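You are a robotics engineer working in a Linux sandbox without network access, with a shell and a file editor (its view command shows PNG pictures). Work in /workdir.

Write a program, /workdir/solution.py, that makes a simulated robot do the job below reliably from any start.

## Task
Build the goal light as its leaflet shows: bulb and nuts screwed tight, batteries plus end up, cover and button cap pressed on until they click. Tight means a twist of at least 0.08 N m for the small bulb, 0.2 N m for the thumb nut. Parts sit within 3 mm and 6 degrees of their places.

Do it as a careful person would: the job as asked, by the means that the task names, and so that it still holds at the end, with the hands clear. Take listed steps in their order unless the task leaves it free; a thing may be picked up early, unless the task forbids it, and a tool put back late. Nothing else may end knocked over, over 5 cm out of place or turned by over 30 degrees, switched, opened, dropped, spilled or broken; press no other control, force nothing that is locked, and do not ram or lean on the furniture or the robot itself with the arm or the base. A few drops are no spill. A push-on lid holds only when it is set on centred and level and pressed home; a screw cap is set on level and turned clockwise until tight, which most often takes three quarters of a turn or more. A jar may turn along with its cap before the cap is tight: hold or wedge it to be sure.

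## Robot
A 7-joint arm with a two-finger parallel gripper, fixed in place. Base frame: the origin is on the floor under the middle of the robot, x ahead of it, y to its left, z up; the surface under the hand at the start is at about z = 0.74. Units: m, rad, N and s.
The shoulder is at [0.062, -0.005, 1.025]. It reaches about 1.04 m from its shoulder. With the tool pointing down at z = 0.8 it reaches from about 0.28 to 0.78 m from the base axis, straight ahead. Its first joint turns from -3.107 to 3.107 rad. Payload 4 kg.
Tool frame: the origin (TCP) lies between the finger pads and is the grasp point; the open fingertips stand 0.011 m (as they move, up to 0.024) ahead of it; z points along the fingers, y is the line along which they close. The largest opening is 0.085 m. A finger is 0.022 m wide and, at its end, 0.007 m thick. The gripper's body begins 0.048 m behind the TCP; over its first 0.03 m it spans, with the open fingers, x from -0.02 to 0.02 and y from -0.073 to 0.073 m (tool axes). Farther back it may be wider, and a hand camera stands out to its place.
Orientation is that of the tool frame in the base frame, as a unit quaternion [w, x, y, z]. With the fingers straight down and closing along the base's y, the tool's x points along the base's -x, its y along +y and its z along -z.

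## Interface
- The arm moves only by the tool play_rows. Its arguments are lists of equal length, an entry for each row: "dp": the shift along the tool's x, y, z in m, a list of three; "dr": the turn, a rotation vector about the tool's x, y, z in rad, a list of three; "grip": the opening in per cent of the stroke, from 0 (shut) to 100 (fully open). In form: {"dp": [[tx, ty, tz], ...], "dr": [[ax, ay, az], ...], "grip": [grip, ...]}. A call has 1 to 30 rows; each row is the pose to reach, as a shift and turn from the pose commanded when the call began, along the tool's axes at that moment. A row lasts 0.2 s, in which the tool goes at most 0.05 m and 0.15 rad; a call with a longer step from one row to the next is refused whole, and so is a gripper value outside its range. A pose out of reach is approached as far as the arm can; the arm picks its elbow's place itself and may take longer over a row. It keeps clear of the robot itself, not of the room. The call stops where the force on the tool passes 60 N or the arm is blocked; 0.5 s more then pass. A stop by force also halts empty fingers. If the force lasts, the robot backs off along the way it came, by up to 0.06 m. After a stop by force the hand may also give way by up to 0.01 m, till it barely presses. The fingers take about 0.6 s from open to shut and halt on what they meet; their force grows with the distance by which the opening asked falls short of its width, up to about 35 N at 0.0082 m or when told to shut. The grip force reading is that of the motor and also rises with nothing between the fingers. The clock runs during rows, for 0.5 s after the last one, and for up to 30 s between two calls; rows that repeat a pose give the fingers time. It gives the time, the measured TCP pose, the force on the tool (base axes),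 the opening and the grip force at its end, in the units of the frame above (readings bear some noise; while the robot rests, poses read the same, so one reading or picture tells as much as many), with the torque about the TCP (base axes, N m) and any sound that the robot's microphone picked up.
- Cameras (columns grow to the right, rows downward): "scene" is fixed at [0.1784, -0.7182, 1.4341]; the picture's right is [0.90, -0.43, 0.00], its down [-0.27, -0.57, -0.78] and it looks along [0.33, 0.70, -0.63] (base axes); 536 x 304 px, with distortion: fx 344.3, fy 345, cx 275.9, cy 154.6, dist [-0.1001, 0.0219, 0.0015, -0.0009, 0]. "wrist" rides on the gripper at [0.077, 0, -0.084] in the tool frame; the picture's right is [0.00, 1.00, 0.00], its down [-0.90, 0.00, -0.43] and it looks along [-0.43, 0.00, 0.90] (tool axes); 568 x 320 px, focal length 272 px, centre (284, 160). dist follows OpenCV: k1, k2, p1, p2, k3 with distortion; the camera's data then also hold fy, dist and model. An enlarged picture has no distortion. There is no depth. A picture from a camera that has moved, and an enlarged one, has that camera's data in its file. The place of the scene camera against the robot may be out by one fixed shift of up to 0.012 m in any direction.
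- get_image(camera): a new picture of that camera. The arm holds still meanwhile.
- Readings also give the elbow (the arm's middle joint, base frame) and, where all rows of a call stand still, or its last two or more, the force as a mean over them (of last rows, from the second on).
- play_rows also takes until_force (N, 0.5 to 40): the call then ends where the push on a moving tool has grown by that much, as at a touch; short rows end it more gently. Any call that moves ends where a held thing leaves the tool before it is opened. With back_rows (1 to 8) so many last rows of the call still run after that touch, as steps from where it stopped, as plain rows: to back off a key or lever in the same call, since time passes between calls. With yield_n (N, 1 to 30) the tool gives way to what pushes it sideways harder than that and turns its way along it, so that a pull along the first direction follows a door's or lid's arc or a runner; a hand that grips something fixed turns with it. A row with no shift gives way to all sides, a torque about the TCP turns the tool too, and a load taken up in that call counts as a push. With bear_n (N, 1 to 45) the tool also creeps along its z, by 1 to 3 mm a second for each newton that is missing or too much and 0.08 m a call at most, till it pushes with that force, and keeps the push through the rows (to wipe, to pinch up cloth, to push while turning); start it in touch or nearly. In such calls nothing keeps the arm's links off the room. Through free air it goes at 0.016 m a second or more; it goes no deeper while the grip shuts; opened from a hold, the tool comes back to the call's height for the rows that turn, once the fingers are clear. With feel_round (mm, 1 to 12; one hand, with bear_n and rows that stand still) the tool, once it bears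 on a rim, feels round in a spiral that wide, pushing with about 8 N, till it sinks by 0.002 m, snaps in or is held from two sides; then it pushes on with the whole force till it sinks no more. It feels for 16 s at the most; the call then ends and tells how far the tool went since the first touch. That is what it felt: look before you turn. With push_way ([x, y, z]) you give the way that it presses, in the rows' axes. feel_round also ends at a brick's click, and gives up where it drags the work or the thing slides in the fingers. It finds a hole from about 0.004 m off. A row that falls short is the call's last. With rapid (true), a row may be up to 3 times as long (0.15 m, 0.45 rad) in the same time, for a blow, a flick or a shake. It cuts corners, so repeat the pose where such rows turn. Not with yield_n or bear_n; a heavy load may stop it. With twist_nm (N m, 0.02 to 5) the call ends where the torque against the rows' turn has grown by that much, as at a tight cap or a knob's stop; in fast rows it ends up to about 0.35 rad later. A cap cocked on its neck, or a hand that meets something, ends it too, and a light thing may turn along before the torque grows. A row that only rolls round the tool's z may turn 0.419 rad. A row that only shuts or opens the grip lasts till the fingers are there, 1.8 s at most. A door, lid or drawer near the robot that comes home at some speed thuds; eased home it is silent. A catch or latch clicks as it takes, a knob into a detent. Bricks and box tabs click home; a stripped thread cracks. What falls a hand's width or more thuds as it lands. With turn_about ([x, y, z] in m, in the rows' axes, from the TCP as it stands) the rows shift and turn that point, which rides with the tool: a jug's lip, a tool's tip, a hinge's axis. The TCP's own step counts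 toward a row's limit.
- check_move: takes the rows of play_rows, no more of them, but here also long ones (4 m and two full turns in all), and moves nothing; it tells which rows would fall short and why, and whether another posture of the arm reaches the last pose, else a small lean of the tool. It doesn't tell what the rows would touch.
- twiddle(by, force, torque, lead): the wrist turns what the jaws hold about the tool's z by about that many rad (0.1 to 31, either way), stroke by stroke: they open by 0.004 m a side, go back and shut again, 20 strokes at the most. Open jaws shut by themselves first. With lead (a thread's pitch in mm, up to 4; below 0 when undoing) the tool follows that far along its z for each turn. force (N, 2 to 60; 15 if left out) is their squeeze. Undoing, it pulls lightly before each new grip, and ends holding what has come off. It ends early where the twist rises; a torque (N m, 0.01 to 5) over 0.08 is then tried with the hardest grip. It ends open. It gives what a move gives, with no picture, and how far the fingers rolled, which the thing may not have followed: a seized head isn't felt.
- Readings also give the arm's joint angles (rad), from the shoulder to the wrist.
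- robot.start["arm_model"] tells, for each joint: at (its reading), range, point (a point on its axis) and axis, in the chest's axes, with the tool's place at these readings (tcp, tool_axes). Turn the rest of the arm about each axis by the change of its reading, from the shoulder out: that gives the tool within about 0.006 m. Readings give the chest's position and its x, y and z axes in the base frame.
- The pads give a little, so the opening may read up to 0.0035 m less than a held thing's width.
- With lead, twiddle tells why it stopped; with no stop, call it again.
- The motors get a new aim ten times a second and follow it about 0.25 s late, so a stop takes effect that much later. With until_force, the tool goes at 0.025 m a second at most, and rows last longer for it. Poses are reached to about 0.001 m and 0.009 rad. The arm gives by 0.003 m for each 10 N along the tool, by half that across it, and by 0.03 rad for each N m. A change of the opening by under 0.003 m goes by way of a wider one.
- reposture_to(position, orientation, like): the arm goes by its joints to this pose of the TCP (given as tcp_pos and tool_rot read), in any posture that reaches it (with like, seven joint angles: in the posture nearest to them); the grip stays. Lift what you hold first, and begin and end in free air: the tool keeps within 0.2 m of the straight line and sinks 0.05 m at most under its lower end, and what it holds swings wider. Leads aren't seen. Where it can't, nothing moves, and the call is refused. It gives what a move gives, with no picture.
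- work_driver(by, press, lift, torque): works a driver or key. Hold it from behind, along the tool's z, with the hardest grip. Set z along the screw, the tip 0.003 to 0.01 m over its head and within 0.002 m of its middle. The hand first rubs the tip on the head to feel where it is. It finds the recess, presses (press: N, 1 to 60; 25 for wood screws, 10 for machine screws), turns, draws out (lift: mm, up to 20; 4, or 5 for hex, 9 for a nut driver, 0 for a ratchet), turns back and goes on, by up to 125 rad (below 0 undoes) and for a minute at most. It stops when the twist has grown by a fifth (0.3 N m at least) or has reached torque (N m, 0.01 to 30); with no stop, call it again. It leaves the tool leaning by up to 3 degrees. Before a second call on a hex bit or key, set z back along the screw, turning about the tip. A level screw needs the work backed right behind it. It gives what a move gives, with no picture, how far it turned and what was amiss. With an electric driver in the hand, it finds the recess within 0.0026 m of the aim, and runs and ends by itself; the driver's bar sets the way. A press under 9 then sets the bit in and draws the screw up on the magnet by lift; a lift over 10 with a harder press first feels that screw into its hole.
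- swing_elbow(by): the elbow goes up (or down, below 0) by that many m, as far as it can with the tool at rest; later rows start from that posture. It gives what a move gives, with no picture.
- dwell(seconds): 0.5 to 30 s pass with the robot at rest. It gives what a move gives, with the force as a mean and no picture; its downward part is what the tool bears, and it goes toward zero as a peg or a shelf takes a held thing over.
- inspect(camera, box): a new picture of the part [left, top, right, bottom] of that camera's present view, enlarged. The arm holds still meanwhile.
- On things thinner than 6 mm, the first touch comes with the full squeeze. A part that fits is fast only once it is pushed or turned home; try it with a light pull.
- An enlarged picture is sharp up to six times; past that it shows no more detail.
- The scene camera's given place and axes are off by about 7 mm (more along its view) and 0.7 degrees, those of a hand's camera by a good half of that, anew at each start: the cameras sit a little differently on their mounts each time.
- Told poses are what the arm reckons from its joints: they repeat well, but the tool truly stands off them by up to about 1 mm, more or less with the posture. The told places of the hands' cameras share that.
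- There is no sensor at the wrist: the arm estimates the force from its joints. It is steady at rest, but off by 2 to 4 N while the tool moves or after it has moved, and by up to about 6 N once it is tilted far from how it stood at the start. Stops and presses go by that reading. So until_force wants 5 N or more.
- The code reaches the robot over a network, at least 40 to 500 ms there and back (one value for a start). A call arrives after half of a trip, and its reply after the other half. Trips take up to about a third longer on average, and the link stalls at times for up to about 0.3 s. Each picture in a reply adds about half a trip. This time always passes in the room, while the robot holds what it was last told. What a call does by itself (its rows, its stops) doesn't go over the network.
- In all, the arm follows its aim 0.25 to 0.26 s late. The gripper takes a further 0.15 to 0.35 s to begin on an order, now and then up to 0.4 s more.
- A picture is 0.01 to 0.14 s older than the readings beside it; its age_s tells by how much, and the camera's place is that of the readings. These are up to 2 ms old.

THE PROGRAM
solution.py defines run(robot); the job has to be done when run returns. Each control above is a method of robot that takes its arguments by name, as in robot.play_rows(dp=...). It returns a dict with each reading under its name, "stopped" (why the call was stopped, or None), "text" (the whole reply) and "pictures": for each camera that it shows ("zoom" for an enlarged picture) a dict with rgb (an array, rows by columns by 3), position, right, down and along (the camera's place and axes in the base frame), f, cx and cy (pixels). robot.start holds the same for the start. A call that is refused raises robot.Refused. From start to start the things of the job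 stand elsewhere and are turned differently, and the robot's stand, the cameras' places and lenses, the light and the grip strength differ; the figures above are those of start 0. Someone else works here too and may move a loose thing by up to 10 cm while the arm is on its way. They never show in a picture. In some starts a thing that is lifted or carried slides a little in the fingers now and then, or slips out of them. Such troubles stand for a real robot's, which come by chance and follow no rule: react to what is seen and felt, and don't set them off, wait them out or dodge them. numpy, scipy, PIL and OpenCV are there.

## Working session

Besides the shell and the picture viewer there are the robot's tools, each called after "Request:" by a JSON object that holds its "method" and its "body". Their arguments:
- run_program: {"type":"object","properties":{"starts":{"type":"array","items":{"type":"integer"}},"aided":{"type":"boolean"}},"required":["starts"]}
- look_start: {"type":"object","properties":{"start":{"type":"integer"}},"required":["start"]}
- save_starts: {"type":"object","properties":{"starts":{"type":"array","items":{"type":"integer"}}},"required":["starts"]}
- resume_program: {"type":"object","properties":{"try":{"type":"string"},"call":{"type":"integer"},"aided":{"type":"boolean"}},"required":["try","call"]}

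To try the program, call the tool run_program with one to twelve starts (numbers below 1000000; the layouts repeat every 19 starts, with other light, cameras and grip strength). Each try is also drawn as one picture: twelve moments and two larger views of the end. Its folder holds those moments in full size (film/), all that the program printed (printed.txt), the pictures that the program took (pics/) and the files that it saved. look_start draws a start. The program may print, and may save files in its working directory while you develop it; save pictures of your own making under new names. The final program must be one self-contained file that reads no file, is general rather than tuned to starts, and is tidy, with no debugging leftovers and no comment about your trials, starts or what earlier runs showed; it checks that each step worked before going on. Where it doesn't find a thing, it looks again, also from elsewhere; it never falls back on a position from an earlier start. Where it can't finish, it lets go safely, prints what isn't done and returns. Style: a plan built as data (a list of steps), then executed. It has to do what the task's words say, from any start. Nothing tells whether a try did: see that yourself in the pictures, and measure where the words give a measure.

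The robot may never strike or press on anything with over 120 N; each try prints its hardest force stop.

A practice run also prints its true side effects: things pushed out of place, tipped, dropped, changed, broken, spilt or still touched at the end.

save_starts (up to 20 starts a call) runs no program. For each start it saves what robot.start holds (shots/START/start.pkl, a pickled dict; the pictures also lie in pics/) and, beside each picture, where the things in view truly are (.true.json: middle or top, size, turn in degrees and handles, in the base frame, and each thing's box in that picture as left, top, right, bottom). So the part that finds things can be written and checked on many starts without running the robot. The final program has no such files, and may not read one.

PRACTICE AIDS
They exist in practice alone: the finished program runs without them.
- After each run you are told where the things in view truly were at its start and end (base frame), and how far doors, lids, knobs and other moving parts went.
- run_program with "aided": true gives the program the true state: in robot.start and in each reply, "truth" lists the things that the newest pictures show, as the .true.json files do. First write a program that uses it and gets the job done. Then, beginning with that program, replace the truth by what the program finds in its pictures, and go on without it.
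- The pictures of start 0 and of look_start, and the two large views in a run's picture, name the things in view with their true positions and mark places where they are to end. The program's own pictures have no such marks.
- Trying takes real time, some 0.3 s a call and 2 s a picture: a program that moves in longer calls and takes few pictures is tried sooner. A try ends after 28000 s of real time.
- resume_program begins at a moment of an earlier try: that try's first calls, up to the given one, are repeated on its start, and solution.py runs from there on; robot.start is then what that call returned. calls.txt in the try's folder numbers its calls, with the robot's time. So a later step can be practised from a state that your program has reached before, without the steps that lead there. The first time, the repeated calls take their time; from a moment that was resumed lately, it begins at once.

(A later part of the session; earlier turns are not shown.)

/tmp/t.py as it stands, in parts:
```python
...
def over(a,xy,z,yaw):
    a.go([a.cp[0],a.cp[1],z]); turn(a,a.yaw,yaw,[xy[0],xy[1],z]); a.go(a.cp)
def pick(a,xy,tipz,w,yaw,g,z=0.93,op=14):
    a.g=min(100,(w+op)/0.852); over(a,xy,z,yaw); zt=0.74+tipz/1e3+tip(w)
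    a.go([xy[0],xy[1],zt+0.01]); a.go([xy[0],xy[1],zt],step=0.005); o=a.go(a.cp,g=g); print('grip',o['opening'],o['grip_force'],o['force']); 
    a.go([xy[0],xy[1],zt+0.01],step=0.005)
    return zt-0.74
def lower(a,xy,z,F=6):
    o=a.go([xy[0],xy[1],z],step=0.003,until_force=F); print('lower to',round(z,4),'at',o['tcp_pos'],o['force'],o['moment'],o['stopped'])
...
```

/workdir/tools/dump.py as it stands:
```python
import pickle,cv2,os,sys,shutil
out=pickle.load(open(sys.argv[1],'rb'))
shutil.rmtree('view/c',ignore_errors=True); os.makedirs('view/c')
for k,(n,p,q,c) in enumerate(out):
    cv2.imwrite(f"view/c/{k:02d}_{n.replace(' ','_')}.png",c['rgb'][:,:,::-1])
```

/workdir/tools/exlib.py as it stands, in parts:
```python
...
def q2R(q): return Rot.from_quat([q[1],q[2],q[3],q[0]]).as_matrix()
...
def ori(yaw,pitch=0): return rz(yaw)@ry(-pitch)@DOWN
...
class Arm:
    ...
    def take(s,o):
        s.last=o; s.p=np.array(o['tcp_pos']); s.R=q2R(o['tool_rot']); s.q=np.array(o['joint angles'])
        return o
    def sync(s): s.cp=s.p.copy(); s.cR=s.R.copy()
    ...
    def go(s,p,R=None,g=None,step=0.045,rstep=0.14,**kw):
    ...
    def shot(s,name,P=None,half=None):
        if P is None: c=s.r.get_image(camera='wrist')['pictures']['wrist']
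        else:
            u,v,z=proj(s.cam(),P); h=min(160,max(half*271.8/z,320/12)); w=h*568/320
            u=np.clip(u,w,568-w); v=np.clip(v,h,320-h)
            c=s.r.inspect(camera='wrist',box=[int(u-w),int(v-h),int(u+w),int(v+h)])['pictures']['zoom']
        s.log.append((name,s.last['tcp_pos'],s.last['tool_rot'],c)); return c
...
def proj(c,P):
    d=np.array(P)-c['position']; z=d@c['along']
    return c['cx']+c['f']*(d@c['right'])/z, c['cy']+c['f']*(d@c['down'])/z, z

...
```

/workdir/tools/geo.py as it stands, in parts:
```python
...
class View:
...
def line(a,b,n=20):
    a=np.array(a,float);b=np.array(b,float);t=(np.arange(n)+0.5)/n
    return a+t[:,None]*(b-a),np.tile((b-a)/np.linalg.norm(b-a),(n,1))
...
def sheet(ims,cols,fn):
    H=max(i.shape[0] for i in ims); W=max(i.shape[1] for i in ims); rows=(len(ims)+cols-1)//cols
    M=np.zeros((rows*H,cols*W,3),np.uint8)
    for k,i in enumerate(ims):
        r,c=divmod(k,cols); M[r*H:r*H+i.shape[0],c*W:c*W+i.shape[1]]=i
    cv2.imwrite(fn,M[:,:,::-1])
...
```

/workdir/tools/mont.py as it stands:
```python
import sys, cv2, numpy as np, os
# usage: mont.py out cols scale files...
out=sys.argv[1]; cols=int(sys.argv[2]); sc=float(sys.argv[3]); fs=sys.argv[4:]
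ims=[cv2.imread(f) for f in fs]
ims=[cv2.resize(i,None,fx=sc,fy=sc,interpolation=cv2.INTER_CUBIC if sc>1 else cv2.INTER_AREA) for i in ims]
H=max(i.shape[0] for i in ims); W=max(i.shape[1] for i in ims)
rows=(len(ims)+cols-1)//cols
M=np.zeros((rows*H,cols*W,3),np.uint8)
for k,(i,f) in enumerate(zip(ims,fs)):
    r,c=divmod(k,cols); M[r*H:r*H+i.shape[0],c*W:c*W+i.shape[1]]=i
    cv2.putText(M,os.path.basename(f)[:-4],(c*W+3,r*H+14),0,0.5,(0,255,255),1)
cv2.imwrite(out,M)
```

View /workdir/runs/010_start0/film.png

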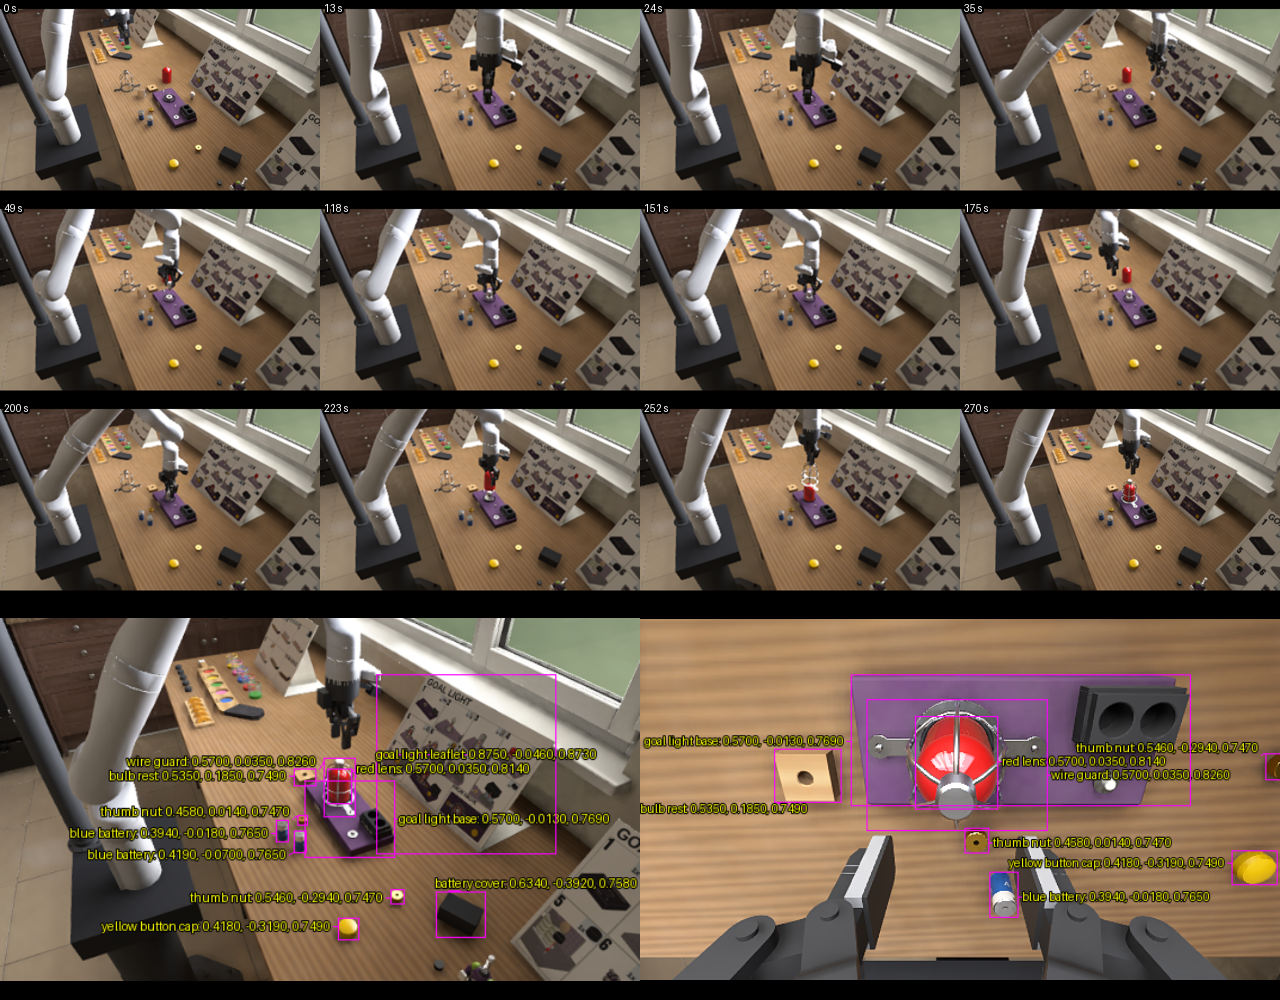

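View /workdir/view/a.png

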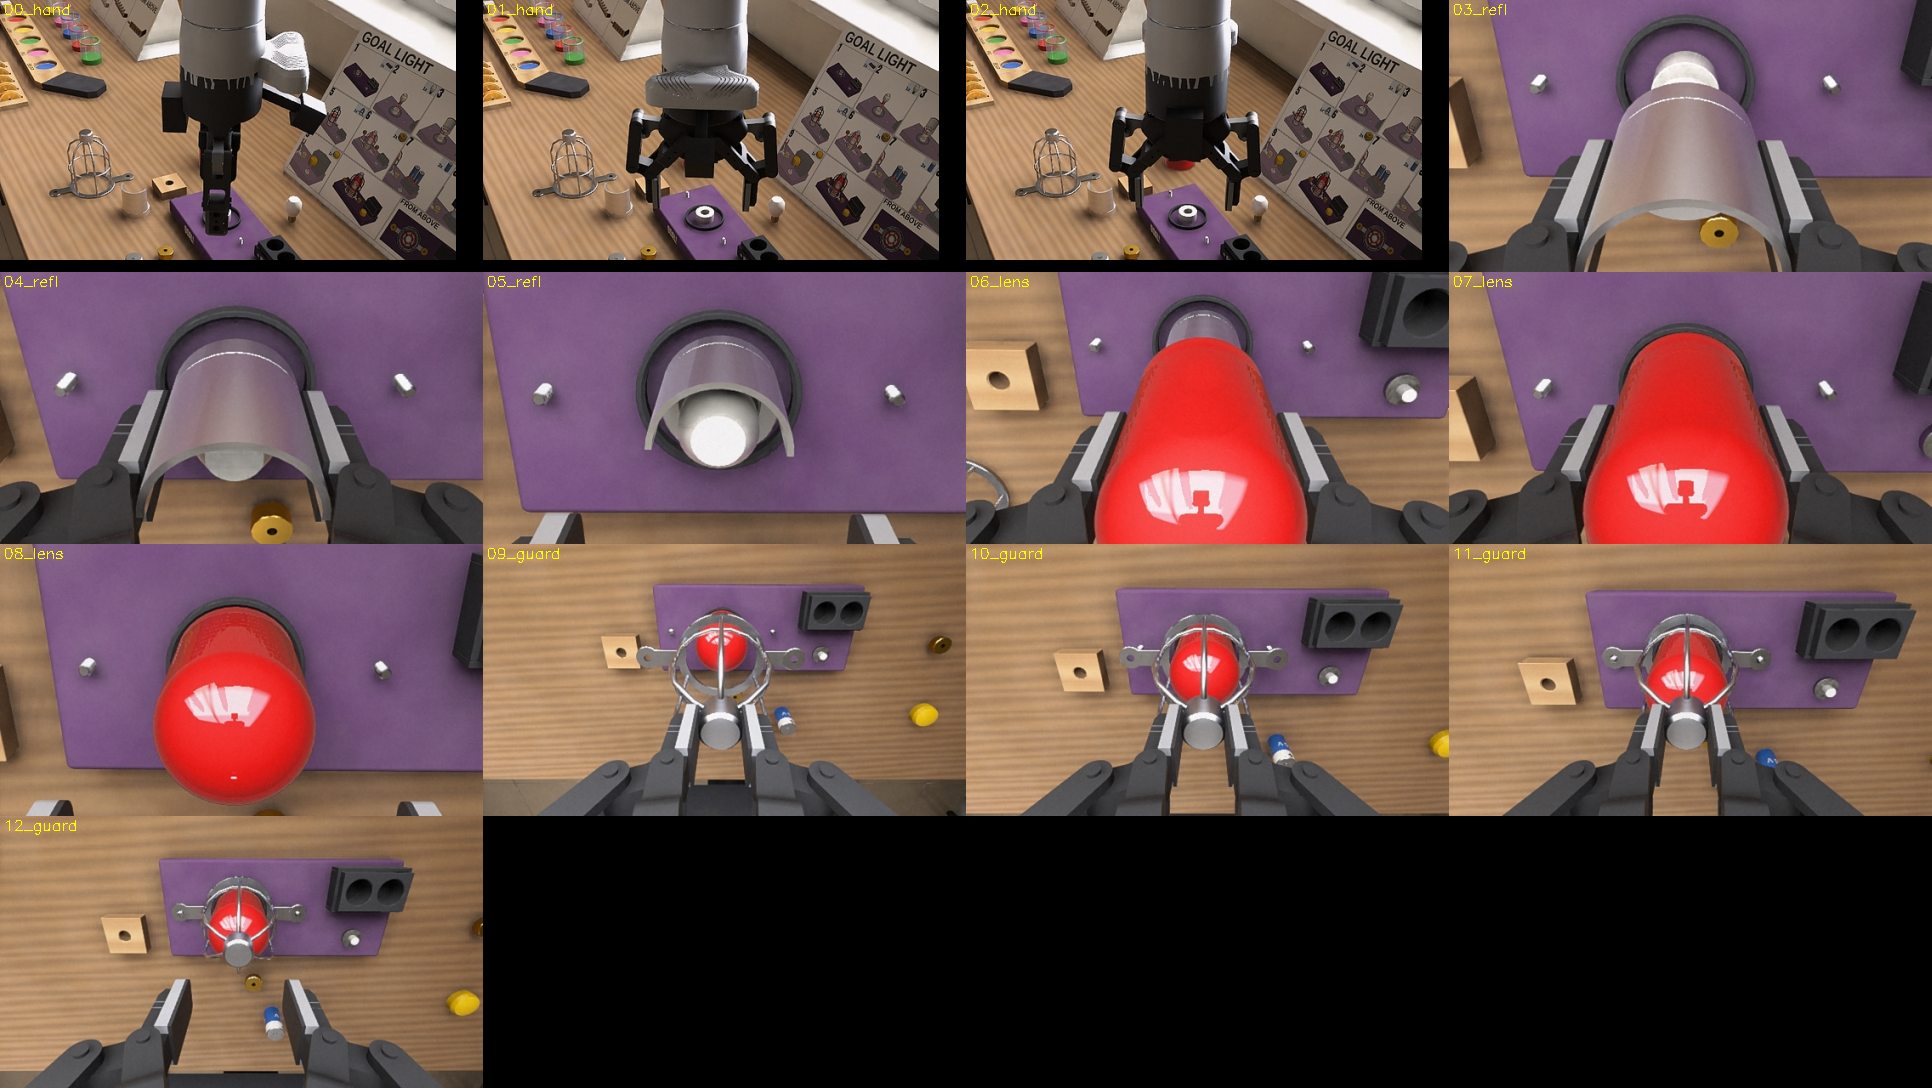

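```bash
cd /workdir; tail -12 runs/010_start0/calls.txt | cut -c1-200; cat > /tmp/h.py <<'EOF'
import sys; sys.path.insert(0,'tools')
from geo import *
from exlib import q2R
log=pickle.load(open('runs/010_start0/close.pkl','rb'))
ims=[]
for n,p,q,c in log[:3]:
    v=View(c); R=q2R(q); im=cv2.resize(v.rgb,None,fx=3,fy=3,interpolation=cv2.INTER_CUBIC); im=np.clip((im/255.)**0.6*255,0,255).astype(np.uint8)
    def ln(a,b,col):
        u=(v.proj(np.array(p)+np.array([a,b])@R.T/1e3)+.5)*3; cv2.line(im,tuple(u[0].astype(int)),tuple(u[1].astype(int)),col,1)
    for x in range(-80,101,20): ln([x,0,20],[x,0,-160],(255,0,0) if x==0 else (0,255,0))
    for z in range(20,-161,-20): ln([-80,0,z],[100,0,z],(255,0,0) if z==0 else (0,255,0))
    ims.append(im[:,400:1300])
sheet(ims[:2],2,'view/b.png')
EOF
python3 /tmp/h.py
```

```text
76 248.7 s play_rows
77 252.1 s play_rows
78 253.2 s play_rows
79 253.7 s get_image
80 260.0 s play_rows
81 260.4 s get_image
82 264.1 s play_rows
83 264.5 s get_image
84 266.4 s play_rows
85 267.8 s play_rows
86 268.2 s get_image
87 269.5 s play_rows
```

View /workdir/view/b.png

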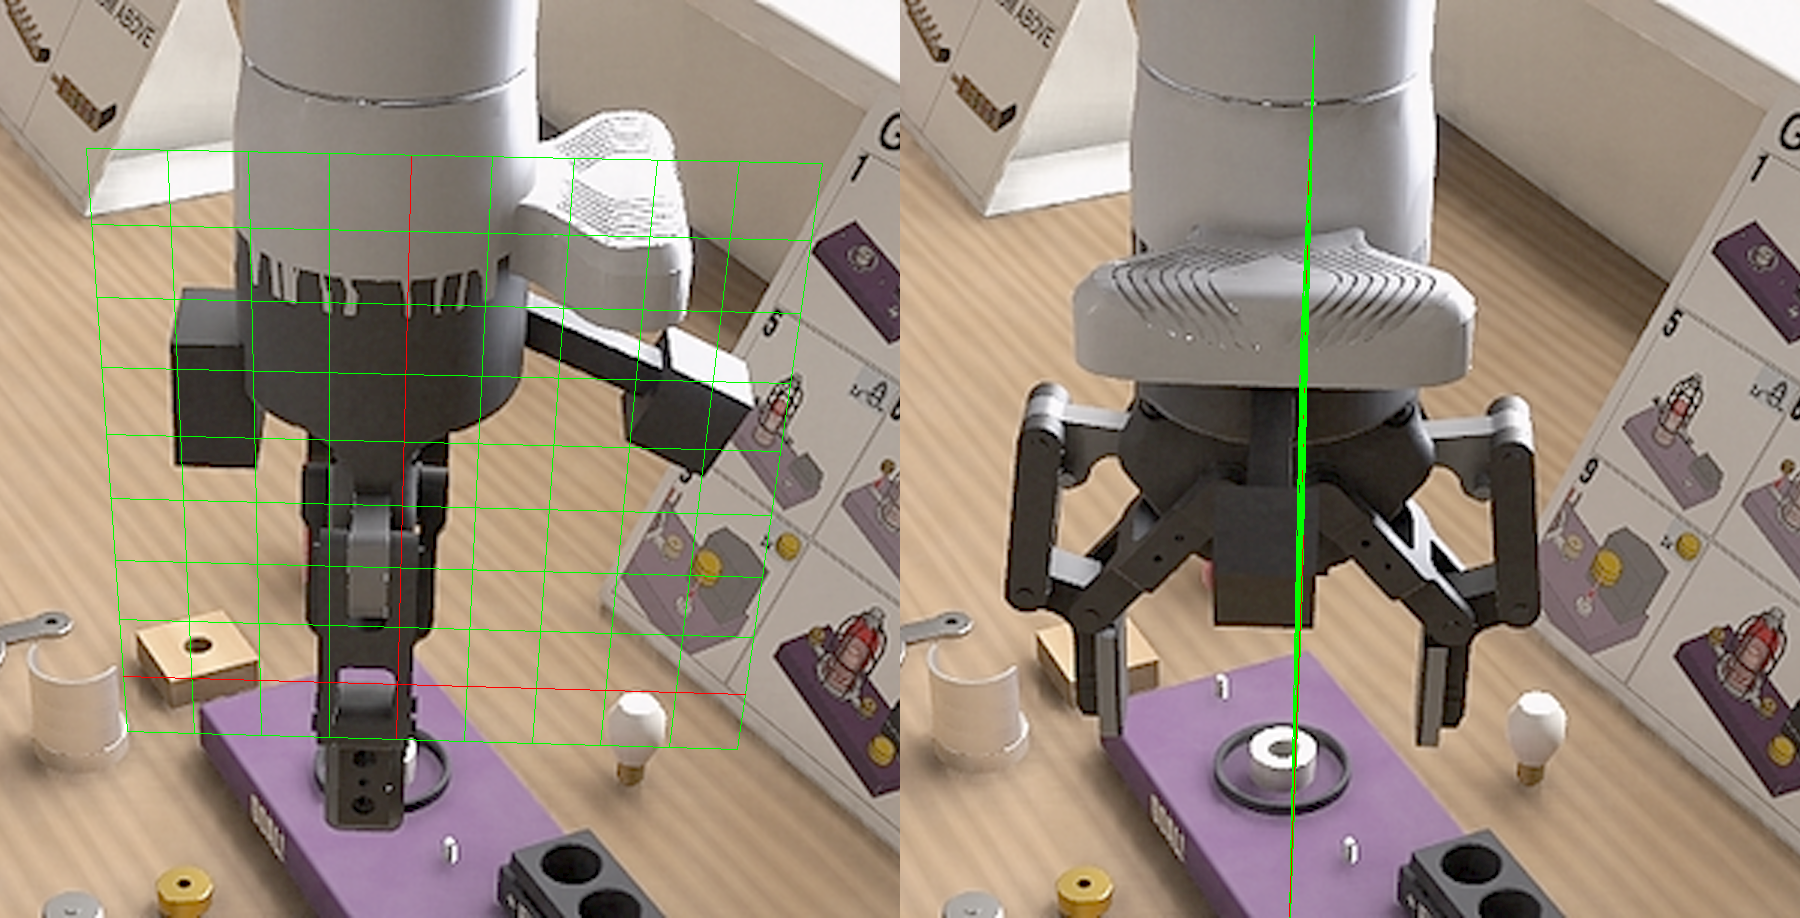

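```bash
cd /workdir; python3 - <<'EOF'
s=open('/tmp/t.py').read()
head=s[:s.index('def run')]
open('/tmp/head.py','w').write(head)
open('tools/exhead.py','w').write(head)
EOF
sed -i 's/"joints allow a turn about the tool.s z of")\]$/"joints allow a turn about the tool'"'"'s z of","mean force")]/' tools/exlib.py; grep -n "mean force" tools/exlib.py | cut -c1-80
cat > /tmp/t2.py <<'EOF'
def yawof(a): return np.arctan2(-a.R[1,0],-a.R[0,0])%(2*PI)
def nut(o,P): return [(t['centre'],t['yaw'],t['tilt'],t['foot_top_z']) for t in o.get('truth',[]) if 'nut' in t['name'] and np.hypot(t['centre'][0]-P[0],t['centre'][1]-P[1])<0.03]
def run(robot):
    a=Arm(robot); S=np.array([0.5717,0.0347]); a.yaw=PI; a.g=60; a.cR=ori(PI)
    P=S+[0,0.07]; y0=1.5*PI
    h=pick(a,(0.4595,0.014),4,25.4,PI,0,z=0.95); over(a,P,0.93,y0+0.475); a.go([*P,0.79+h]); a.go(a.cp); a.shot('nut',[*P,0.79],0.04); lower(a,P,0.768+h); a.shot('nut',[*P,0.79],0.04)
    a.shot('nut')
    for k in range(40):
        o=a.take(robot.twiddle(by=0.95,force=15,torque=0.3,lead=2)); print(k,o['t'],o['tcp_pos'],round(yawof(a)-y0,3),o['opening'],o['fingers rolled'],o['strokes'],o['force'],nut(o,P),o['stopped'])
        if o['stopped']: break
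        a.sync()
        if abs(yawof(a)-y0-0.475)>0.1: a.g=40; a.go([*P,a.cp[2]],ori(y0+0.475),rstep=0.14)
    a.sync(); a.g=45; a.go(a.cp+[0,0,0.12]); a.yaw=yawof(a)
    P=S-[0,0.07]; y0=0.5*PI
    h=pick(a,(0.5477,-0.294),4,25.4,PI/2,0,z=0.95); over(a,P,0.93,y0+0.475); a.go([*P,0.79+h]); a.go(a.cp); a.shot('nut',[*P,0.79],0.04); lower(a,P,0.768+h); a.shot('nut')
    z=a.p[2]
    for k in range(40):
        n=4
        o=a.take(robot.play_rows(dp=[[0,0,0.0003*(i+1)/n] for i in range(n)],dr=[[0,0,0.95*(i+1)/n] for i in range(n)],grip=[24]*n,twist_nm=0.3))
        print(k,o['t'],o['tcp_pos'],round(yawof(a)-y0,3),o['opening'],o['grip_force'],o['force'],o['moment'],nut(o,P),o['stopped'])
        if o['stopped']: break
        o=a.take(robot.play_rows(dp=[[0,0,0]]*5,dr=[[0,0,-0.95*i/3] for i in (0,1,2,3,3)],grip=[40,40,40,40,24]))
    a.sync(); a.go(a.cp,g=45); a.go(a.cp+[0,0,0.12]); a.yaw=yawof(a); a.shot('nut')
    pickle.dump(a.log,open('close.pkl','wb'))
EOF
cat tools/exlib.py tools/exhead.py /tmp/t2.py > solution.py
```

```text
28:        extra=[l for l in o['text'].split('\n') if l.split(':')[0] not in ('t
```

Request:
{"method": "resume_program", "body": {"try": "010_start0", "call": 87, "aided": true}}

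```text
start 0: the program ran to its end; ended at 773 s after 166 calls; force stops 0; side effects: none; picture: runs/011_start0/film.png
truly, at the start (base frame, m): lamp reflector middle [0.457, 0.15, 0.768], turned 130.0 degrees; red lens middle [0.65, 0.234, 0.786], turned 146.0 degrees; wire guard middle [0.408, 0.259, 0.798], turned -2.0 degrees; blue battery middle [0.394, -0.018, 0.765], turned -57.0 degrees; blue battery middle [0.419, -0.07, 0.765], turned 151.0 degrees; small bulb middle [0.696, 0.01, 0.764], turned -66.0 degrees; thumb nut middle [0.546, -0.294, 0.747], turned 96.0 degrees; thumb nut middle [0.458, 0.014, 0.747], turned -93.0 degrees; battery cover middle [0.634, -0.392, 0.758], turned 118.0 degrees; yellow button cap middle [0.418, -0.319, 0.749], turned 132.0 degrees; bulb rest middle [0.535, 0.185, 0.749], turned -90.0 degrees; goal light base middle [0.57, -0.013, 0.769], turned -90.0 degrees
truly, at the end (base frame, m): red lens middle [0.571, 0.035, 0.814], turned 145.0 degrees; wire guard middle [0.571, 0.035, 0.826], turned 90.0 degrees; blue battery middle [0.394, -0.018, 0.765], turned -57.0 degrees; blue battery middle [0.419, -0.07, 0.765], turned 151.0 degrees; thumb nut middle [0.571, -0.035, 0.779], turned 119.0 degrees; battery cover middle [0.634, -0.392, 0.758], turned 118.0 degrees; yellow button cap middle [0.418, -0.319, 0.749], turned 132.0 degrees; goal light base middle [0.571, -0.012, 0.769], turned -90.0 degrees; bulb rest middle [0.535, 0.185, 0.749], turned -90.0 degrees; goal light leaflet middle [0.875, -0.046, 0.873], turned -85.0 degrees
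truly, parts that move: neck spring turns from 0 (shut) to 10 (open) degrees: 0 at the start, 0 to 0 on the way, 0 at the end
4 687.2 [0.5707, -0.0349, 0.7976] -0.471 0.0257 17.1 [-4.3, -1.0, 1.5] [-0.36, -0.27, -0.02] [([0.571, -0.035, 0.782], -154.0, 0, [0.774, 0.789])] None
25 692.6 [0.5707, -0.0349, 0.7974] -0.475 0.0259 16.8 [-4.2, -1.0, 1.7] [-0.08, -0.08, 0.04] [([0.571, -0.035, 0.782], 151.0, 0, [0.774, 0.789])] None
26 697.6 [0.5704, -0.0354, 0.7966] -0.475 0.0257 17.4 [-4.6, 0.4, 0.9] [-0.29, -0.26, -0.06] [([0.571, -0.035, 0.781], 98.0, 0, [0.774, 0.789])] None
27 702.7 [0.5706, -0.0353, 0.7968] -0.472 0.0252 16.7 [-4.4, -1.2, 1.1] [-0.22, -0.25, 0.01] [([0.571, -0.035, 0.781], 45.0, 0, [0.774, 0.789])] None
28 708.0 [0.5704, -0.0356, 0.7965] -0.477 0.0252 16.7 [-3.1, -1.1, 2.0] [-0.56, -0.03, 0.11] [([0.571, -0.035, 0.781], -10.0, 0, [0.774, 0.789])] None
29 714.0 [0.5707, -0.035, 0.7959] -0.477 0.0257 16.6 [-4.7, 0.8, 1.5] [-0.33, -0.17, -0.01] [([0.571, -0.035, 0.781], -66.0, 0, [0.773, 0.788])] None
30 719.6 [0.5704, -0.0355, 0.7959] -0.477 0.0259 16.9 [-3.1, -1.3, 0.8] [-0.15, -0.13, 0.05] [([0.571, -0.035, 0.781], -120.0, 0, [0.773, 0.788])] None
31 725.1 [0.5702, -0.0355, 0.7955] -0.47 0.0259 16.9 [-5.0, 0.2, 1.6] [-0.4, -0.16, -0.06] [([0.571, -0.035, 0.781], -174.0, 0, [0.773, 0.788])] None
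32 730.9 [0.5704, -0.0355, 0.795] -0.472 0.0257 16.2 [-3.2, -1.6, 1.1] [-0.04, -0.06, 0.14] [([0.571, -0.035, 0.78], 133.0, 0, [0.773, 0.788])] None
33 736.1 [0.5702, -0.0354, 0.7952] -0.475 0.0252 16.6 [-2.8, -0.1, 1.0] [-0.02, -0.03, -0.03] [([0.571, -0.035, 0.78], 78.0, 0, [0.773, 0.788])] None
34 741.3 [0.5705, -0.0352, 0.7947] -0.472 0.0252 16.5 [-4.5, -0.2, 1.4] [-0.07, -0.18, 0.02] [([0.571, -0.035, 0.78], 22.0, 0, [0.773, 0.788])] None
35 746.4 [0.5703, -0.0353, 0.7946] -0.472 0.0257 17.1 [-3.6, -0.1, -0.3] [-0.24, -0.21, -0.01] [([0.571, -0.035, 0.78], -33.0, 0, [0.773, 0.788])] None
36 751.5 [0.5704, -0.0352, 0.7948] -0.47 0.0259 17.1 [-3.5, -0.4, 1.7] [-0.25, -0.12, -0.2] [([0.571, -0.035, 0.78], -87.0, 0, [0.772, 0.787])] None
37 757.1 [0.5704, -0.0352, 0.7942] -0.472 0.0257 16.5 [-3.9, -1.3, 1.6] [0.15, -0.25, 0.11] [([0.571, -0.035, 0.78], -137.0, 0, [0.772, 0.787])] None
38 762.3 [0.5702, -0.0354, 0.7948] -0.468 0.0252 16.7 [-4.2, -0.9, 5.1] [0.05, -0.12, -0.01] [([0.571, -0.035, 0.78], 169.0, 0, [0.772, 0.787])] None
39 768.9 [0.5698, -0.0368, 0.7933] -0.413 0.0257 17.2 [-0.3, -0.3, 0.1] [-0.32, -0.02, -0.01] [([0.571, -0.035, 0.779], 119.0, 0, [0.772, 0.787])] stopped in row 4: the torque grew by the amount asked; the commanded pose is now the measured one
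```

```bash
cd /workdir; cut -c1-260 runs/011_start0/printed.txt | head -72; python3 tools/dump.py runs/011_start0/close.pkl;  python3 tools/mont.py view/a.png 3 1 view/c/*.png
```

```text
grip 0.0259 34.6 [0.6, 2.7, 1.8]
["stopped in row 6: the force on the tool changed by as much as was asked; the commanded pose now lies on the row's line, as far along as the tool got"]
SYNC
lower to 0.7957 at [0.571, 0.1044, 0.8059] [-1.6, 0.7, 0.0] [-0.33, -0.25, -0.02] stopped in row 6: the force on the tool changed by as much as was asked; the commanded pose now lies on the row's line, as far along as the tool got
0 301.0 [0.5707, 0.1044, 0.8057] -0.475 0.0389 0.942 1 [-0.7, 0.6, 0.1] [([0.571, 0.105, 0.785], -29.0, 0, [0.778, 0.793])] None
1 310.1 [0.5705, 0.1043, 0.8058] -0.477 0.0389 0.942 1 [-0.4, 1.1, -0.1] [([0.571, 0.105, 0.785], -84.0, 0, [0.778, 0.793])] None
2 319.3 [0.5707, 0.1045, 0.8057] -0.472 0.0384 0.942 1 [0.0, 2.2, -0.9] [([0.571, 0.105, 0.785], -137.0, 0, [0.778, 0.793])] None
3 328.6 [0.5707, 0.1039, 0.8056] -0.477 0.0384 0.942 1 [0.4, 0.5, 1.7] [([0.571, 0.105, 0.785], 168.0, 0, [0.777, 0.792])] None
4 337.7 [0.5709, 0.1045, 0.8059] -0.47 0.0384 0.942 1 [-0.6, 0.6, 0.9] [([0.571, 0.105, 0.785], 114.0, 0, [0.777, 0.792])] None
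5 346.8 [0.5708, 0.1047, 0.8062] -0.477 0.0389 0.942 1 [0.6, 0.9, 1.4] [([0.571, 0.105, 0.785], 59.0, 0, [0.777, 0.792])] None
6 356.0 [0.5703, 0.1043, 0.8063] -0.472 0.0389 0.942 1 [-1.1, 0.3, 0.0] [([0.571, 0.105, 0.784], 5.0, 0, [0.777, 0.792])] None
7 365.3 [0.5702, 0.1038, 0.8071] -0.481 0.0384 0.942 1 [-0.6, 1.9, -0.4] [([0.571, 0.105, 0.784], -49.0, 0, [0.777, 0.792])] None
8 374.4 [0.57, 0.1042, 0.8069] -0.47 0.0384 0.942 1 [0.0, 0.6, 0.8] [([0.57, 0.105, 0.784], -103.0, 0, [0.777, 0.792])] None
9 383.6 [0.5709, 0.1039, 0.8075] -0.477 0.0384 0.942 1 [-0.7, 1.2, -0.5] [([0.571, 0.105, 0.784], -158.0, 0, [0.776, 0.791])] None
10 393.0 [0.5708, 0.1045, 0.8077] -0.47 0.0389 0.942 1 [-0.9, 0.7, 0.0] [([0.57, 0.105, 0.784], 147.0, 0, [0.776, 0.791])] None
11 402.2 [0.5705, 0.1043, 0.8077] -0.479 0.0389 0.942 1 [0.2, 0.9, 0.1] [([0.57, 0.105, 0.784], 93.0, 0, [0.776, 0.791])] None
12 411.3 [0.5701, 0.1042, 0.8074] -0.472 0.0389 0.942 1 [-1.0, 1.9, 2.0] [([0.57, 0.105, 0.783], 39.0, 0, [0.776, 0.791])] None
13 420.7 [0.5707, 0.1045, 0.8079] -0.474 0.0384 0.942 1 [-0.1, -0.3, 0.0] [([0.57, 0.105, 0.783], -15.0, 0, [0.776, 0.791])] None
14 429.8 [0.5702, 0.1042, 0.808] -0.472 0.0384 0.942 1 [-1.5, 0.1, 0.0] [([0.57, 0.105, 0.783], -70.0, 0, [0.776, 0.791])] None
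15 438.9 [0.5698, 0.1039, 0.8085] -0.48 0.0384 0.942 1 [0.3, 1.0, 0.2] [([0.57, 0.105, 0.783], -124.0, 0, [0.776, 0.791])] None
16 448.1 [0.5699, 0.1037, 0.8085] -0.475 0.0389 0.942 1 [-0.2, 2.1, 1.0] [([0.57, 0.105, 0.783], -179.0, 0, [0.775, 0.79])] None
17 457.4 [0.5698, 0.104, 0.8086] -0.471 0.0389 0.942 1 [0.2, 0.2, 0.3] [([0.57, 0.105, 0.783], 127.0, 0, [0.775, 0.79])] None
18 466.6 [0.5699, 0.1041, 0.8086] -0.472 0.0384 0.942 1 [-0.4, 0.6, 0.9] [([0.57, 0.105, 0.783], 73.0, 0, [0.775, 0.79])] None
19 475.8 [0.5698, 0.1041, 0.8089] -0.48 0.0384 0.942 1 [-1.1, 0.4, 0.8] [([0.57, 0.105, 0.782], 18.0, 0, [0.775, 0.79])] None
20 485.2 [0.5706, 0.1039, 0.8093] -0.471 0.0384 0.942 1 [-0.8, 0.4, 0.5] [([0.57, 0.105, 0.782], -37.0, 0, [0.775, 0.79])] None
21 494.4 [0.5707, 0.1039, 0.8097] -0.477 0.0389 0.942 1 [-0.4, 2.0, 1.4] [([0.57, 0.105, 0.782], -91.0, 0, [0.775, 0.79])] None
22 503.5 [0.5711, 0.1043, 0.8095] -0.47 0.0389 0.942 1 [0.3, 0.5, 1.3] [([0.57, 0.105, 0.782], -145.0, 0, [0.774, 0.789])] None
23 512.6 [0.5698, 0.1045, 0.8097] -0.48 0.0384 0.942 1 [-0.1, 0.5, 0.4] [([0.57, 0.105, 0.782], 160.0, 0, [0.774, 0.789])] None
24 521.7 [0.5698, 0.1041, 0.81] -0.47 0.0384 0.942 1 [-0.1, 1.6, 0.5] [([0.57, 0.105, 0.782], 106.0, 0, [0.774, 0.789])] None
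25 526.2 [0.572, 0.1044, 0.813] 0.472 0.0 0.0 0 [-1.1, 1.9, 0.6] [([0.57, 0.105, 0.782], 106.0, 0, [0.774, 0.789])] the grip shut on nothing
grip 0.0257 34.9 [-0.9, 1.1, 0.7]
["stopped in row 7: the force on the tool changed by as much as was asked; the commanded pose now lies on the row's line, as far along as the tool got"]
SYNC
lower to 0.7957 at [0.5712, -0.0352, 0.8053] [1.2, 1.8, 0.6] [-0.44, 0.04, 0.09] stopped in row 7: the force on the tool changed by as much as was asked; the commanded pose now lies on the row's line, as far along as the tool got
0 557.6 [0.5707, -0.0353, 0.805] -0.475 0.0257 18.5 [-3.8, -0.4, 2.8] [-0.23, -0.35, 0.05] [([0.571, -0.034, 0.785], 72.0, 0, [0.778, 0.793])] None
1 562.7 [0.5708, -0.035, 0.8044] -0.475 0.0252 16.9 [-3.9, -0.8, 2.3] [-0.13, -0.16, 0.04] [([0.571, -0.034, 0.785], 17.0, 0, [0.778, 0.793])] None
2 568.2 [0.5709, -0.0349, 0.8048] -0.472 0.0257 16.8 [-3.7, 0.3, 0.6] [-0.25, -0.16, -0.07] [([0.571, -0.034, 0.785], -38.0, 0, [0.777, 0.793])] None
3 573.5 [0.5701, -0.0355, 0.8041] -0.472 0.0259 17.2 [-5.3, -2.0, 1.9] [-0.12, -0.23, 0.06] [([0.571, -0.035, 0.785], -92.0, 0, [0.777, 0.792])] None
4 579.0 [0.5705, -0.0352, 0.8034] -0.475 0.0259 20.4 [-4.5, -0.7, 1.9] [-0.33, -0.06, -0.01] [([0.571, -0.035, 0.785], -147.0, 0, [0.777, 0.792])] None
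5 584.6 [0.5707, -0.0348, 0.8032] -0.472 0.0257 16.9 [-6.0, -0.1, 1.0] [-0.47, -0.44, -0.05] [([0.571, -0.035, 0.785], 160.0, 0, [0.777, 0.792])] None
6 590.1 [0.5705, -0.0351, 0.8034] -0.472 0.0252 16.4 [-3.9, 0.0, 0.5] [-0.16, -0.09, -0.05] [([0.571, -0.035, 0.784], 106.0, 0, [0.777, 0.792])] None
7 595.5 [0.5706, -0.0352, 0.8031] -0.471 0.0252 16.4 [-6.2, -0.5, 2.7] [-0.17, -0.14, -0.02] [([0.571, -0.035, 0.784], 51.0, 0, [0.777, 0.792])] None
8 601.0 [0.5704, -0.0354, 0.8025] -0.475 0.0257 17.4 [-4.9, -1.3, 2.0] [0.01, -0.19, -0.06] [([0.571, -0.035, 0.784], -4.0, 0, [0.777, 0.792])] None
9 606.1 [0.5701, -0.0354, 0.8021] -0.474 0.0259 17.5 [-4.9, 0.1, 3.0] [-0.33, -0.18, 0.01] [([0.571, -0.035, 0.784], -59.0, 0, [0.776, 0.791])] None
10 612.9 [0.5707, -0.0351, 0.8021] -0.472 0.0259 17.3 [-4.5, 0.8, 1.0] [-0.38, -0.11, 0.09] [([0.571, -0.035, 0.784], -113.0, 0, [0.776, 0.791])] None
11 618.7 [0.5707, -0.035, 0.8017] -0.477 0.0252 15.0 [-4.5, -1.3, 1.2] [0.07, -0.28, -0.07] [([0.571, -0.035, 0.784], -165.0, 0, [0.776, 0.791])] None
12 623.9 [0.5704, -0.0354, 0.8018] -0.47 0.0252 17.1 [-6.2, -0.5, 0.2] [-0.07, -0.21, -0.08] [([0.571, -0.035, 0.784], 140.0, 0, [0.776, 0.791])] None
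13 629.4 [0.5703, -0.0355, 0.8007] -0.472 0.0257 16.7 [-3.8, -0.8, 2.8] [-0.21, -0.16, 0.04] [([0.571, -0.035, 0.783], 85.0, 0, [0.776, 0.791])] None
14 634.5 [0.5705, -0.0353, 0.8001] -0.475 0.0259 16.7 [-4.1, -0.2, 1.1] [-0.25, -0.04, -0.05] [([0.571, -0.035, 0.783], 30.0, 0, [0.776, 0.791])] None
15 639.6 [0.5705, -0.0352, 0.8004] -0.475 0.0259 17.2 [-4.2, -0.6, 0.5] [-0.16, -0.05, -0.01] [([0.571, -0.035, 0.783], -24.0, 0, [0.776, 0.791])] None
16 644.4 [0.5707, -0.0351, 0.7999] -0.471 0.0257 15.7 [-4.2, -1.4, 2.4] [-0.31, -0.34, -0.03] [([0.571, -0.035, 0.783], -76.0, 0, [0.775, 0.79])] None
17 649.5 [0.5704, -0.0355, 0.7997] -0.475 0.0252 16.9 [-3.9, -2.0, 0.8] [-0.13, -0.18, -0.1] [([0.571, -0.035, 0.783], -131.0, 0, [0.775, 0.79])] None
18 655.1 [0.5705, -0.0351, 0.7997] -0.477 0.0257 16.9 [-4.4, -0.8, 0.6] [-0.02, -0.02, -0.11] [([0.571, -0.035, 0.783], 173.0, 0, [0.775, 0.79])] None
19 660.7 [0.5705, -0.0353, 0.799] -0.479 0.0259 16.6 [-4.5, -0.2, 1.6] [-0.35, -0.08, -0.14] [([0.571, -0.035, 0.782], 118.0, 0, [0.775, 0.79])] None
20 666.1 [0.5701, -0.0356, 0.7984] -0.472 0.0259 17.4 [-4.6, -0.2, 0.5] [-0.13, -0.35, -0.05] [([0.571, -0.035, 0.782], 64.0, 0, [0.775, 0.79])] None
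21 671.2 [0.5707, -0.035, 0.7986] -0.475 0.0257 16.7 [-4.2, 0.7, 0.8] [-0.25, -0.15, 0.03] [([0.571, -0.035, 0.782], 10.0, 0, [0.775, 0.79])] None
22 676.4 [0.5703, -0.0359, 0.7984] -0.477 0.0252 16.7 [-5.0, -0.4, 1.5] [-0.48, -0.16, 0.01] [([0.571, -0.035, 0.782], -44.0, 0, [0.774, 0.79])] None
23 681.8 [0.5708, -0.0347, 0.7977] -0.475 0.0252 17.0 [-3.4, -0.1, 0.9] [-0.41, 0.07, -0.06] [([0.571, -0.035, 0.782], -99.0, 0, [0.774, 0.789])] None
24 687.2 [0.5707, -0.0349, 0.7976] -0.471 0.0257 17.1 [-4.3, -1.0, 1.5] [-0.36, -0.27, -0.02] [([0.571, -0.035, 0.782], -154.0, 0, [0.774, 0.789])] None
25 692.6 [0.5707, -0.0349, 0.7974] -0.475 0.0259 16.8 [-4.2, -1.0, 1.7] [-0.08, -0.08, 0.04] [([0.571, -0.035, 0.782], 151.0, 0, [0.774, 0.789])] None
26 697.6 [0.5704, -0.0354, 0.7966] -0.475 0.0257 17.4 [-4.6, 0.4, 0.9] [-0.29, -0.26, -0.06] [([0.571, -0.035, 0.781], 98.0, 0, [0.774, 0.789])] None
27 702.7 [0.5706, -0.0353, 0.7968] -0.472 0.0252 16.7 [-4.4, -1.2, 1.1] [-0.22, -0.25, 0.01] [([0.571, -0.035, 0.781], 45.0, 0, [0.774, 0.789])] None
28 708.0 [0.5704, -0.0356, 0.7965] -0.477 0.0252 16.7 [-3.1, -1.1, 2.0] [-0.56, -0.03, 0.11] [([0.571, -0.035, 0.781], -10.0, 0, [0.774, 0.789])] None
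29 714.0 [0.5707, -0.035, 0.7959] -0.477 0.0257 16.6 [-4.7, 0.8, 1.5] [-0.33, -0.17, -0.01] [([0.571, -0.035, 0.781], -66.0, 0, [0.773, 0.788])] None
30 719.6 [0.5704, -0.0355, 0.7959] -0.477 0.0259 16.9 [-3.1, -1.3, 0.8] [-0.15, -0.13, 0.05] [([0.571, -0.035, 0.781], -120.0, 0, [0.773, 0.788])] None
31 725.1 [0.5702, -0.0355, 0.7955] -0.47 0.0259 16.9 [-5.0, 0.2, 1.6] [-0.4, -0.16, -0.06] [([0.571, -0.035, 0.781], -174.0, 0, [0.773, 0.788])] None
32 730.9 [0.5704, -0.0355, 0.795] -0.472 0.0257 16.2 [-3.2, -1.6, 1.1] [-0.04, -0.06, 0.14] [([0.571, -0.035, 0.78], 133.0, 0, [0.773, 0.788])] None
33 736.1 [0.5702, -0.0354, 0.7952] -0.475 0.0252 16.6 [-2.8, -0.1, 1.0] [-0.02, -0.03, -0.03] [([0.571, -0.035, 0.78], 78.0, 0, [0.773, 0.788])] None
34 741.3 [0.5705, -0.0352, 0.7947] -0.472 0.0252 16.5 [-4.5, -0.2, 1.4] [-0.07, -0.18, 0.02] [([0.571, -0.035, 0.78], 22.0, 0, [0.773, 0.788])] None
35 746.4 [0.5703, -0.0353, 0.7946] -0.472 0.0257 17.1 [-3.6, -0.1, -0.3] [-0.24, -0.21, -0.01] [([0.571, -0.035, 0.78], -33.0, 0, [0.773, 0.788])] None
36 751.5 [0.5704, -0.0352, 0.7948] -0.47 0.0259 17.1 [-3.5, -0.4, 1.7] [-0.25, -0.12, -0.2] [([0.571, -0.035, 0.78], -87.0, 0, [0.772, 0.787])] None
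37 757.1 [0.5704, -0.0352, 0.7942] -0.472 0.0257 16.5 [-3.9, -1.3, 1.6] [0.15, -0.25, 0.11] [([0.571, -0.035, 0.78], -137.0, 0, [0.772, 0.787])] None
```

View /workdir/view/a.png

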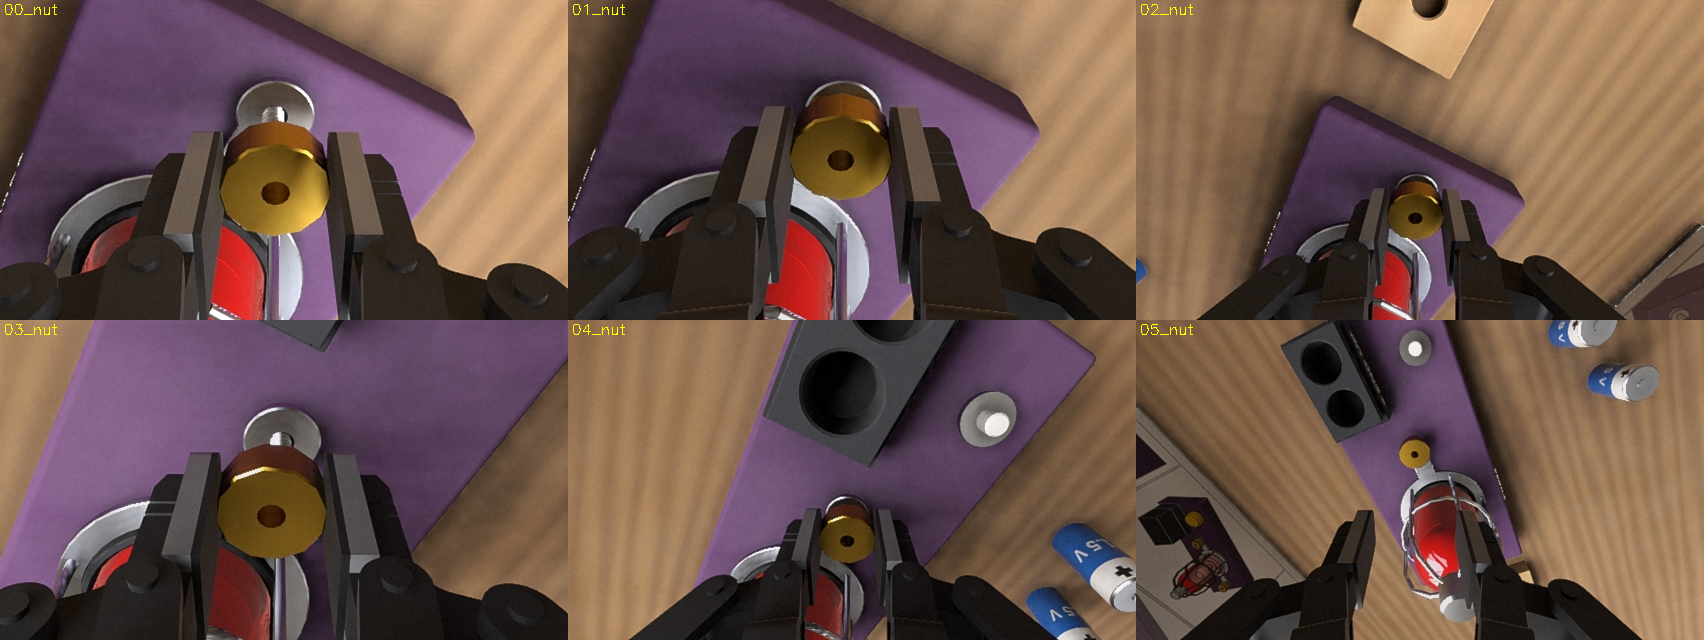

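```bash
cd /workdir; cat > /tmp/t2.py <<'EOF'
def yawof(a): return np.arctan2(-a.R[1,0],-a.R[0,0])%(2*PI)
def near(o,P,n='nut'): return [(t['centre'],t['yaw'],t['tilt'],t['foot_top_z']) for t in o.get('truth',[]) if n in t['name'] and np.hypot(t['centre'][0]-P[0],t['centre'][1]-P[1])<0.06]
def extra(o): return [l for l in o['text'].split('\n') if l.split(':')[0] not in ('t','tcp_pos','tool_rot','force','moment','opening','grip_force','joint angles','elbow','chest position','chest axes',"joints allow a turn about the tool's z of","mean force","fingers rolled","strokes")]
def run(robot):
    a=Arm(robot); S=np.array([0.5717,0.0347]); a.yaw=PI; a.g=60; a.cR=ori(PI)
    P=S+[0,0.07]; y0=1.5*PI; w=0.49
    h=pick(a,(0.4595,0.014),3,25.4,PI,0,z=0.95); over(a,P,0.93,y0+w); a.go([*P,0.79+h]); a.go(a.cp); a.shot('nut',[*P,0.79],0.04); lower(a,P,0.768+h)
    a.shot('nut')
    for k in range(16):
        d=[2*w*i/3 for i in (1,2,3,3,2,1,0,0)]*3; g=[26,26,26,38,38,38,38,26]*3
        o=a.take(robot.play_rows(dp=[[0,0,0]]*24,dr=[[0,0,t] for t in d],grip=g,twist_nm=0.25))
        print(k,o['t'],o['tcp_pos'],round(yawof(a)-y0,3),o['opening'],o['grip_force'],o['force'],o['moment'],near(o,P),near(o,S-[0,.05],'base')[:1],extra(o))
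        if o['stopped']: break
    for tq in (0.25,0.35,0.5,0.7,1.0,1.5):
        a.sync(); a.go(a.cp,g=40); a.go([*P,0.803],ori(y0+w))
        o=a.take(robot.twiddle(by=0.9,force=15,torque=tq)); print(tq,o['t'],o['tcp_pos'],round(yawof(a)-y0,3),o['fingers rolled'],o['strokes'],near(o,P),near(o,S-[0,.05],'base')[:1],extra(o))
        if 'crack' in o['text']: break
    a.sync(); a.g=45; a.go(a.cp+[0,0,0.12]); a.yaw=yawof(a)
    for B,P in (((0.3957,-0.018),S+[0.03,-0.1255]),((0.4207,-0.070),S+[0.03,-0.1585])):
        h=pick(a,B,33,26.2,PI*0.65,0,z=0.94); over(a,P,0.94,PI/2); a.go([*P,0.805+h]); a.go(a.cp); a.shot('bat',[*P,0.81],0.05); lower(a,P,0.765+h); a.shot('bat',[*P,0.81],0.05); print(near(a.go(a.cp),P,'batt'))
        a.go(a.cp,g=45); a.go(a.cp+[0,0,0.06]); a.shot('bat',[*P,0.81],0.05); print(near(a.go(a.cp),P,'batt'))
    P=S+[0.03,-0.142]
    h=pick(a,(0.6356,-0.3923),14,46.4,np.radians(118.3),0,z=0.94); over(a,P,0.94,PI/2); a.go([*P,0.825+h]); a.go(a.cp); a.shot('cover',[*P,0.83],0.07); lower(a,P,0.77+h); a.shot('cover',[*P,0.81],0.07); print(near(a.go(a.cp),P,'cover'))
    for F in (8,14,20,30):
        o=a.take(robot.play_rows(dp=[[0,0,0]]*10,dr=[[0,0,0]]*10,grip=[0]*10,bear_n=F)); print(F,o['t'],o['tcp_pos'],o['force'],near(o,P,'cover'),extra(o))
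        if 'click' in o['text']: break
    a.sync(); a.go(a.cp,g=75); a.go(a.cp+[0,0,0.08]); a.shot('cover',[*P,0.81],0.07)
    P=S+[-0.032,-0.142]
    h=pick(a,(0.420,-0.319),4,40,PI,0,z=0.94); over(a,P,0.94,PI); a.go([*P,0.79+h]); a.go(a.cp); a.shot('cap',[*P,0.79],0.05); lower(a,P,0.765+h); a.shot('cap',[*P,0.79],0.05); print(near(a.go(a.cp),P,'cap'))
    for F in (8,14,20,30):
        o=a.take(robot.play_rows(dp=[[0,0,0]]*10,dr=[[0,0,0]]*10,grip=[0]*10,bear_n=F)); print(F,o['t'],o['tcp_pos'],o['force'],near(o,P,'cap'),extra(o))
        if 'click' in o['text']: break
    a.sync(); a.go(a.cp,g=65); a.go(a.cp+[0,0,0.14]); a.shot('cap',[*P,0.79],0.05); print(near(a.go(a.cp),P,'cap'))
    pickle.dump(a.log,open('close.pkl','wb'))
EOF
cat tools/exlib.py tools/exhead.py /tmp/t2.py > solution.py
```

```text
(no output)
```

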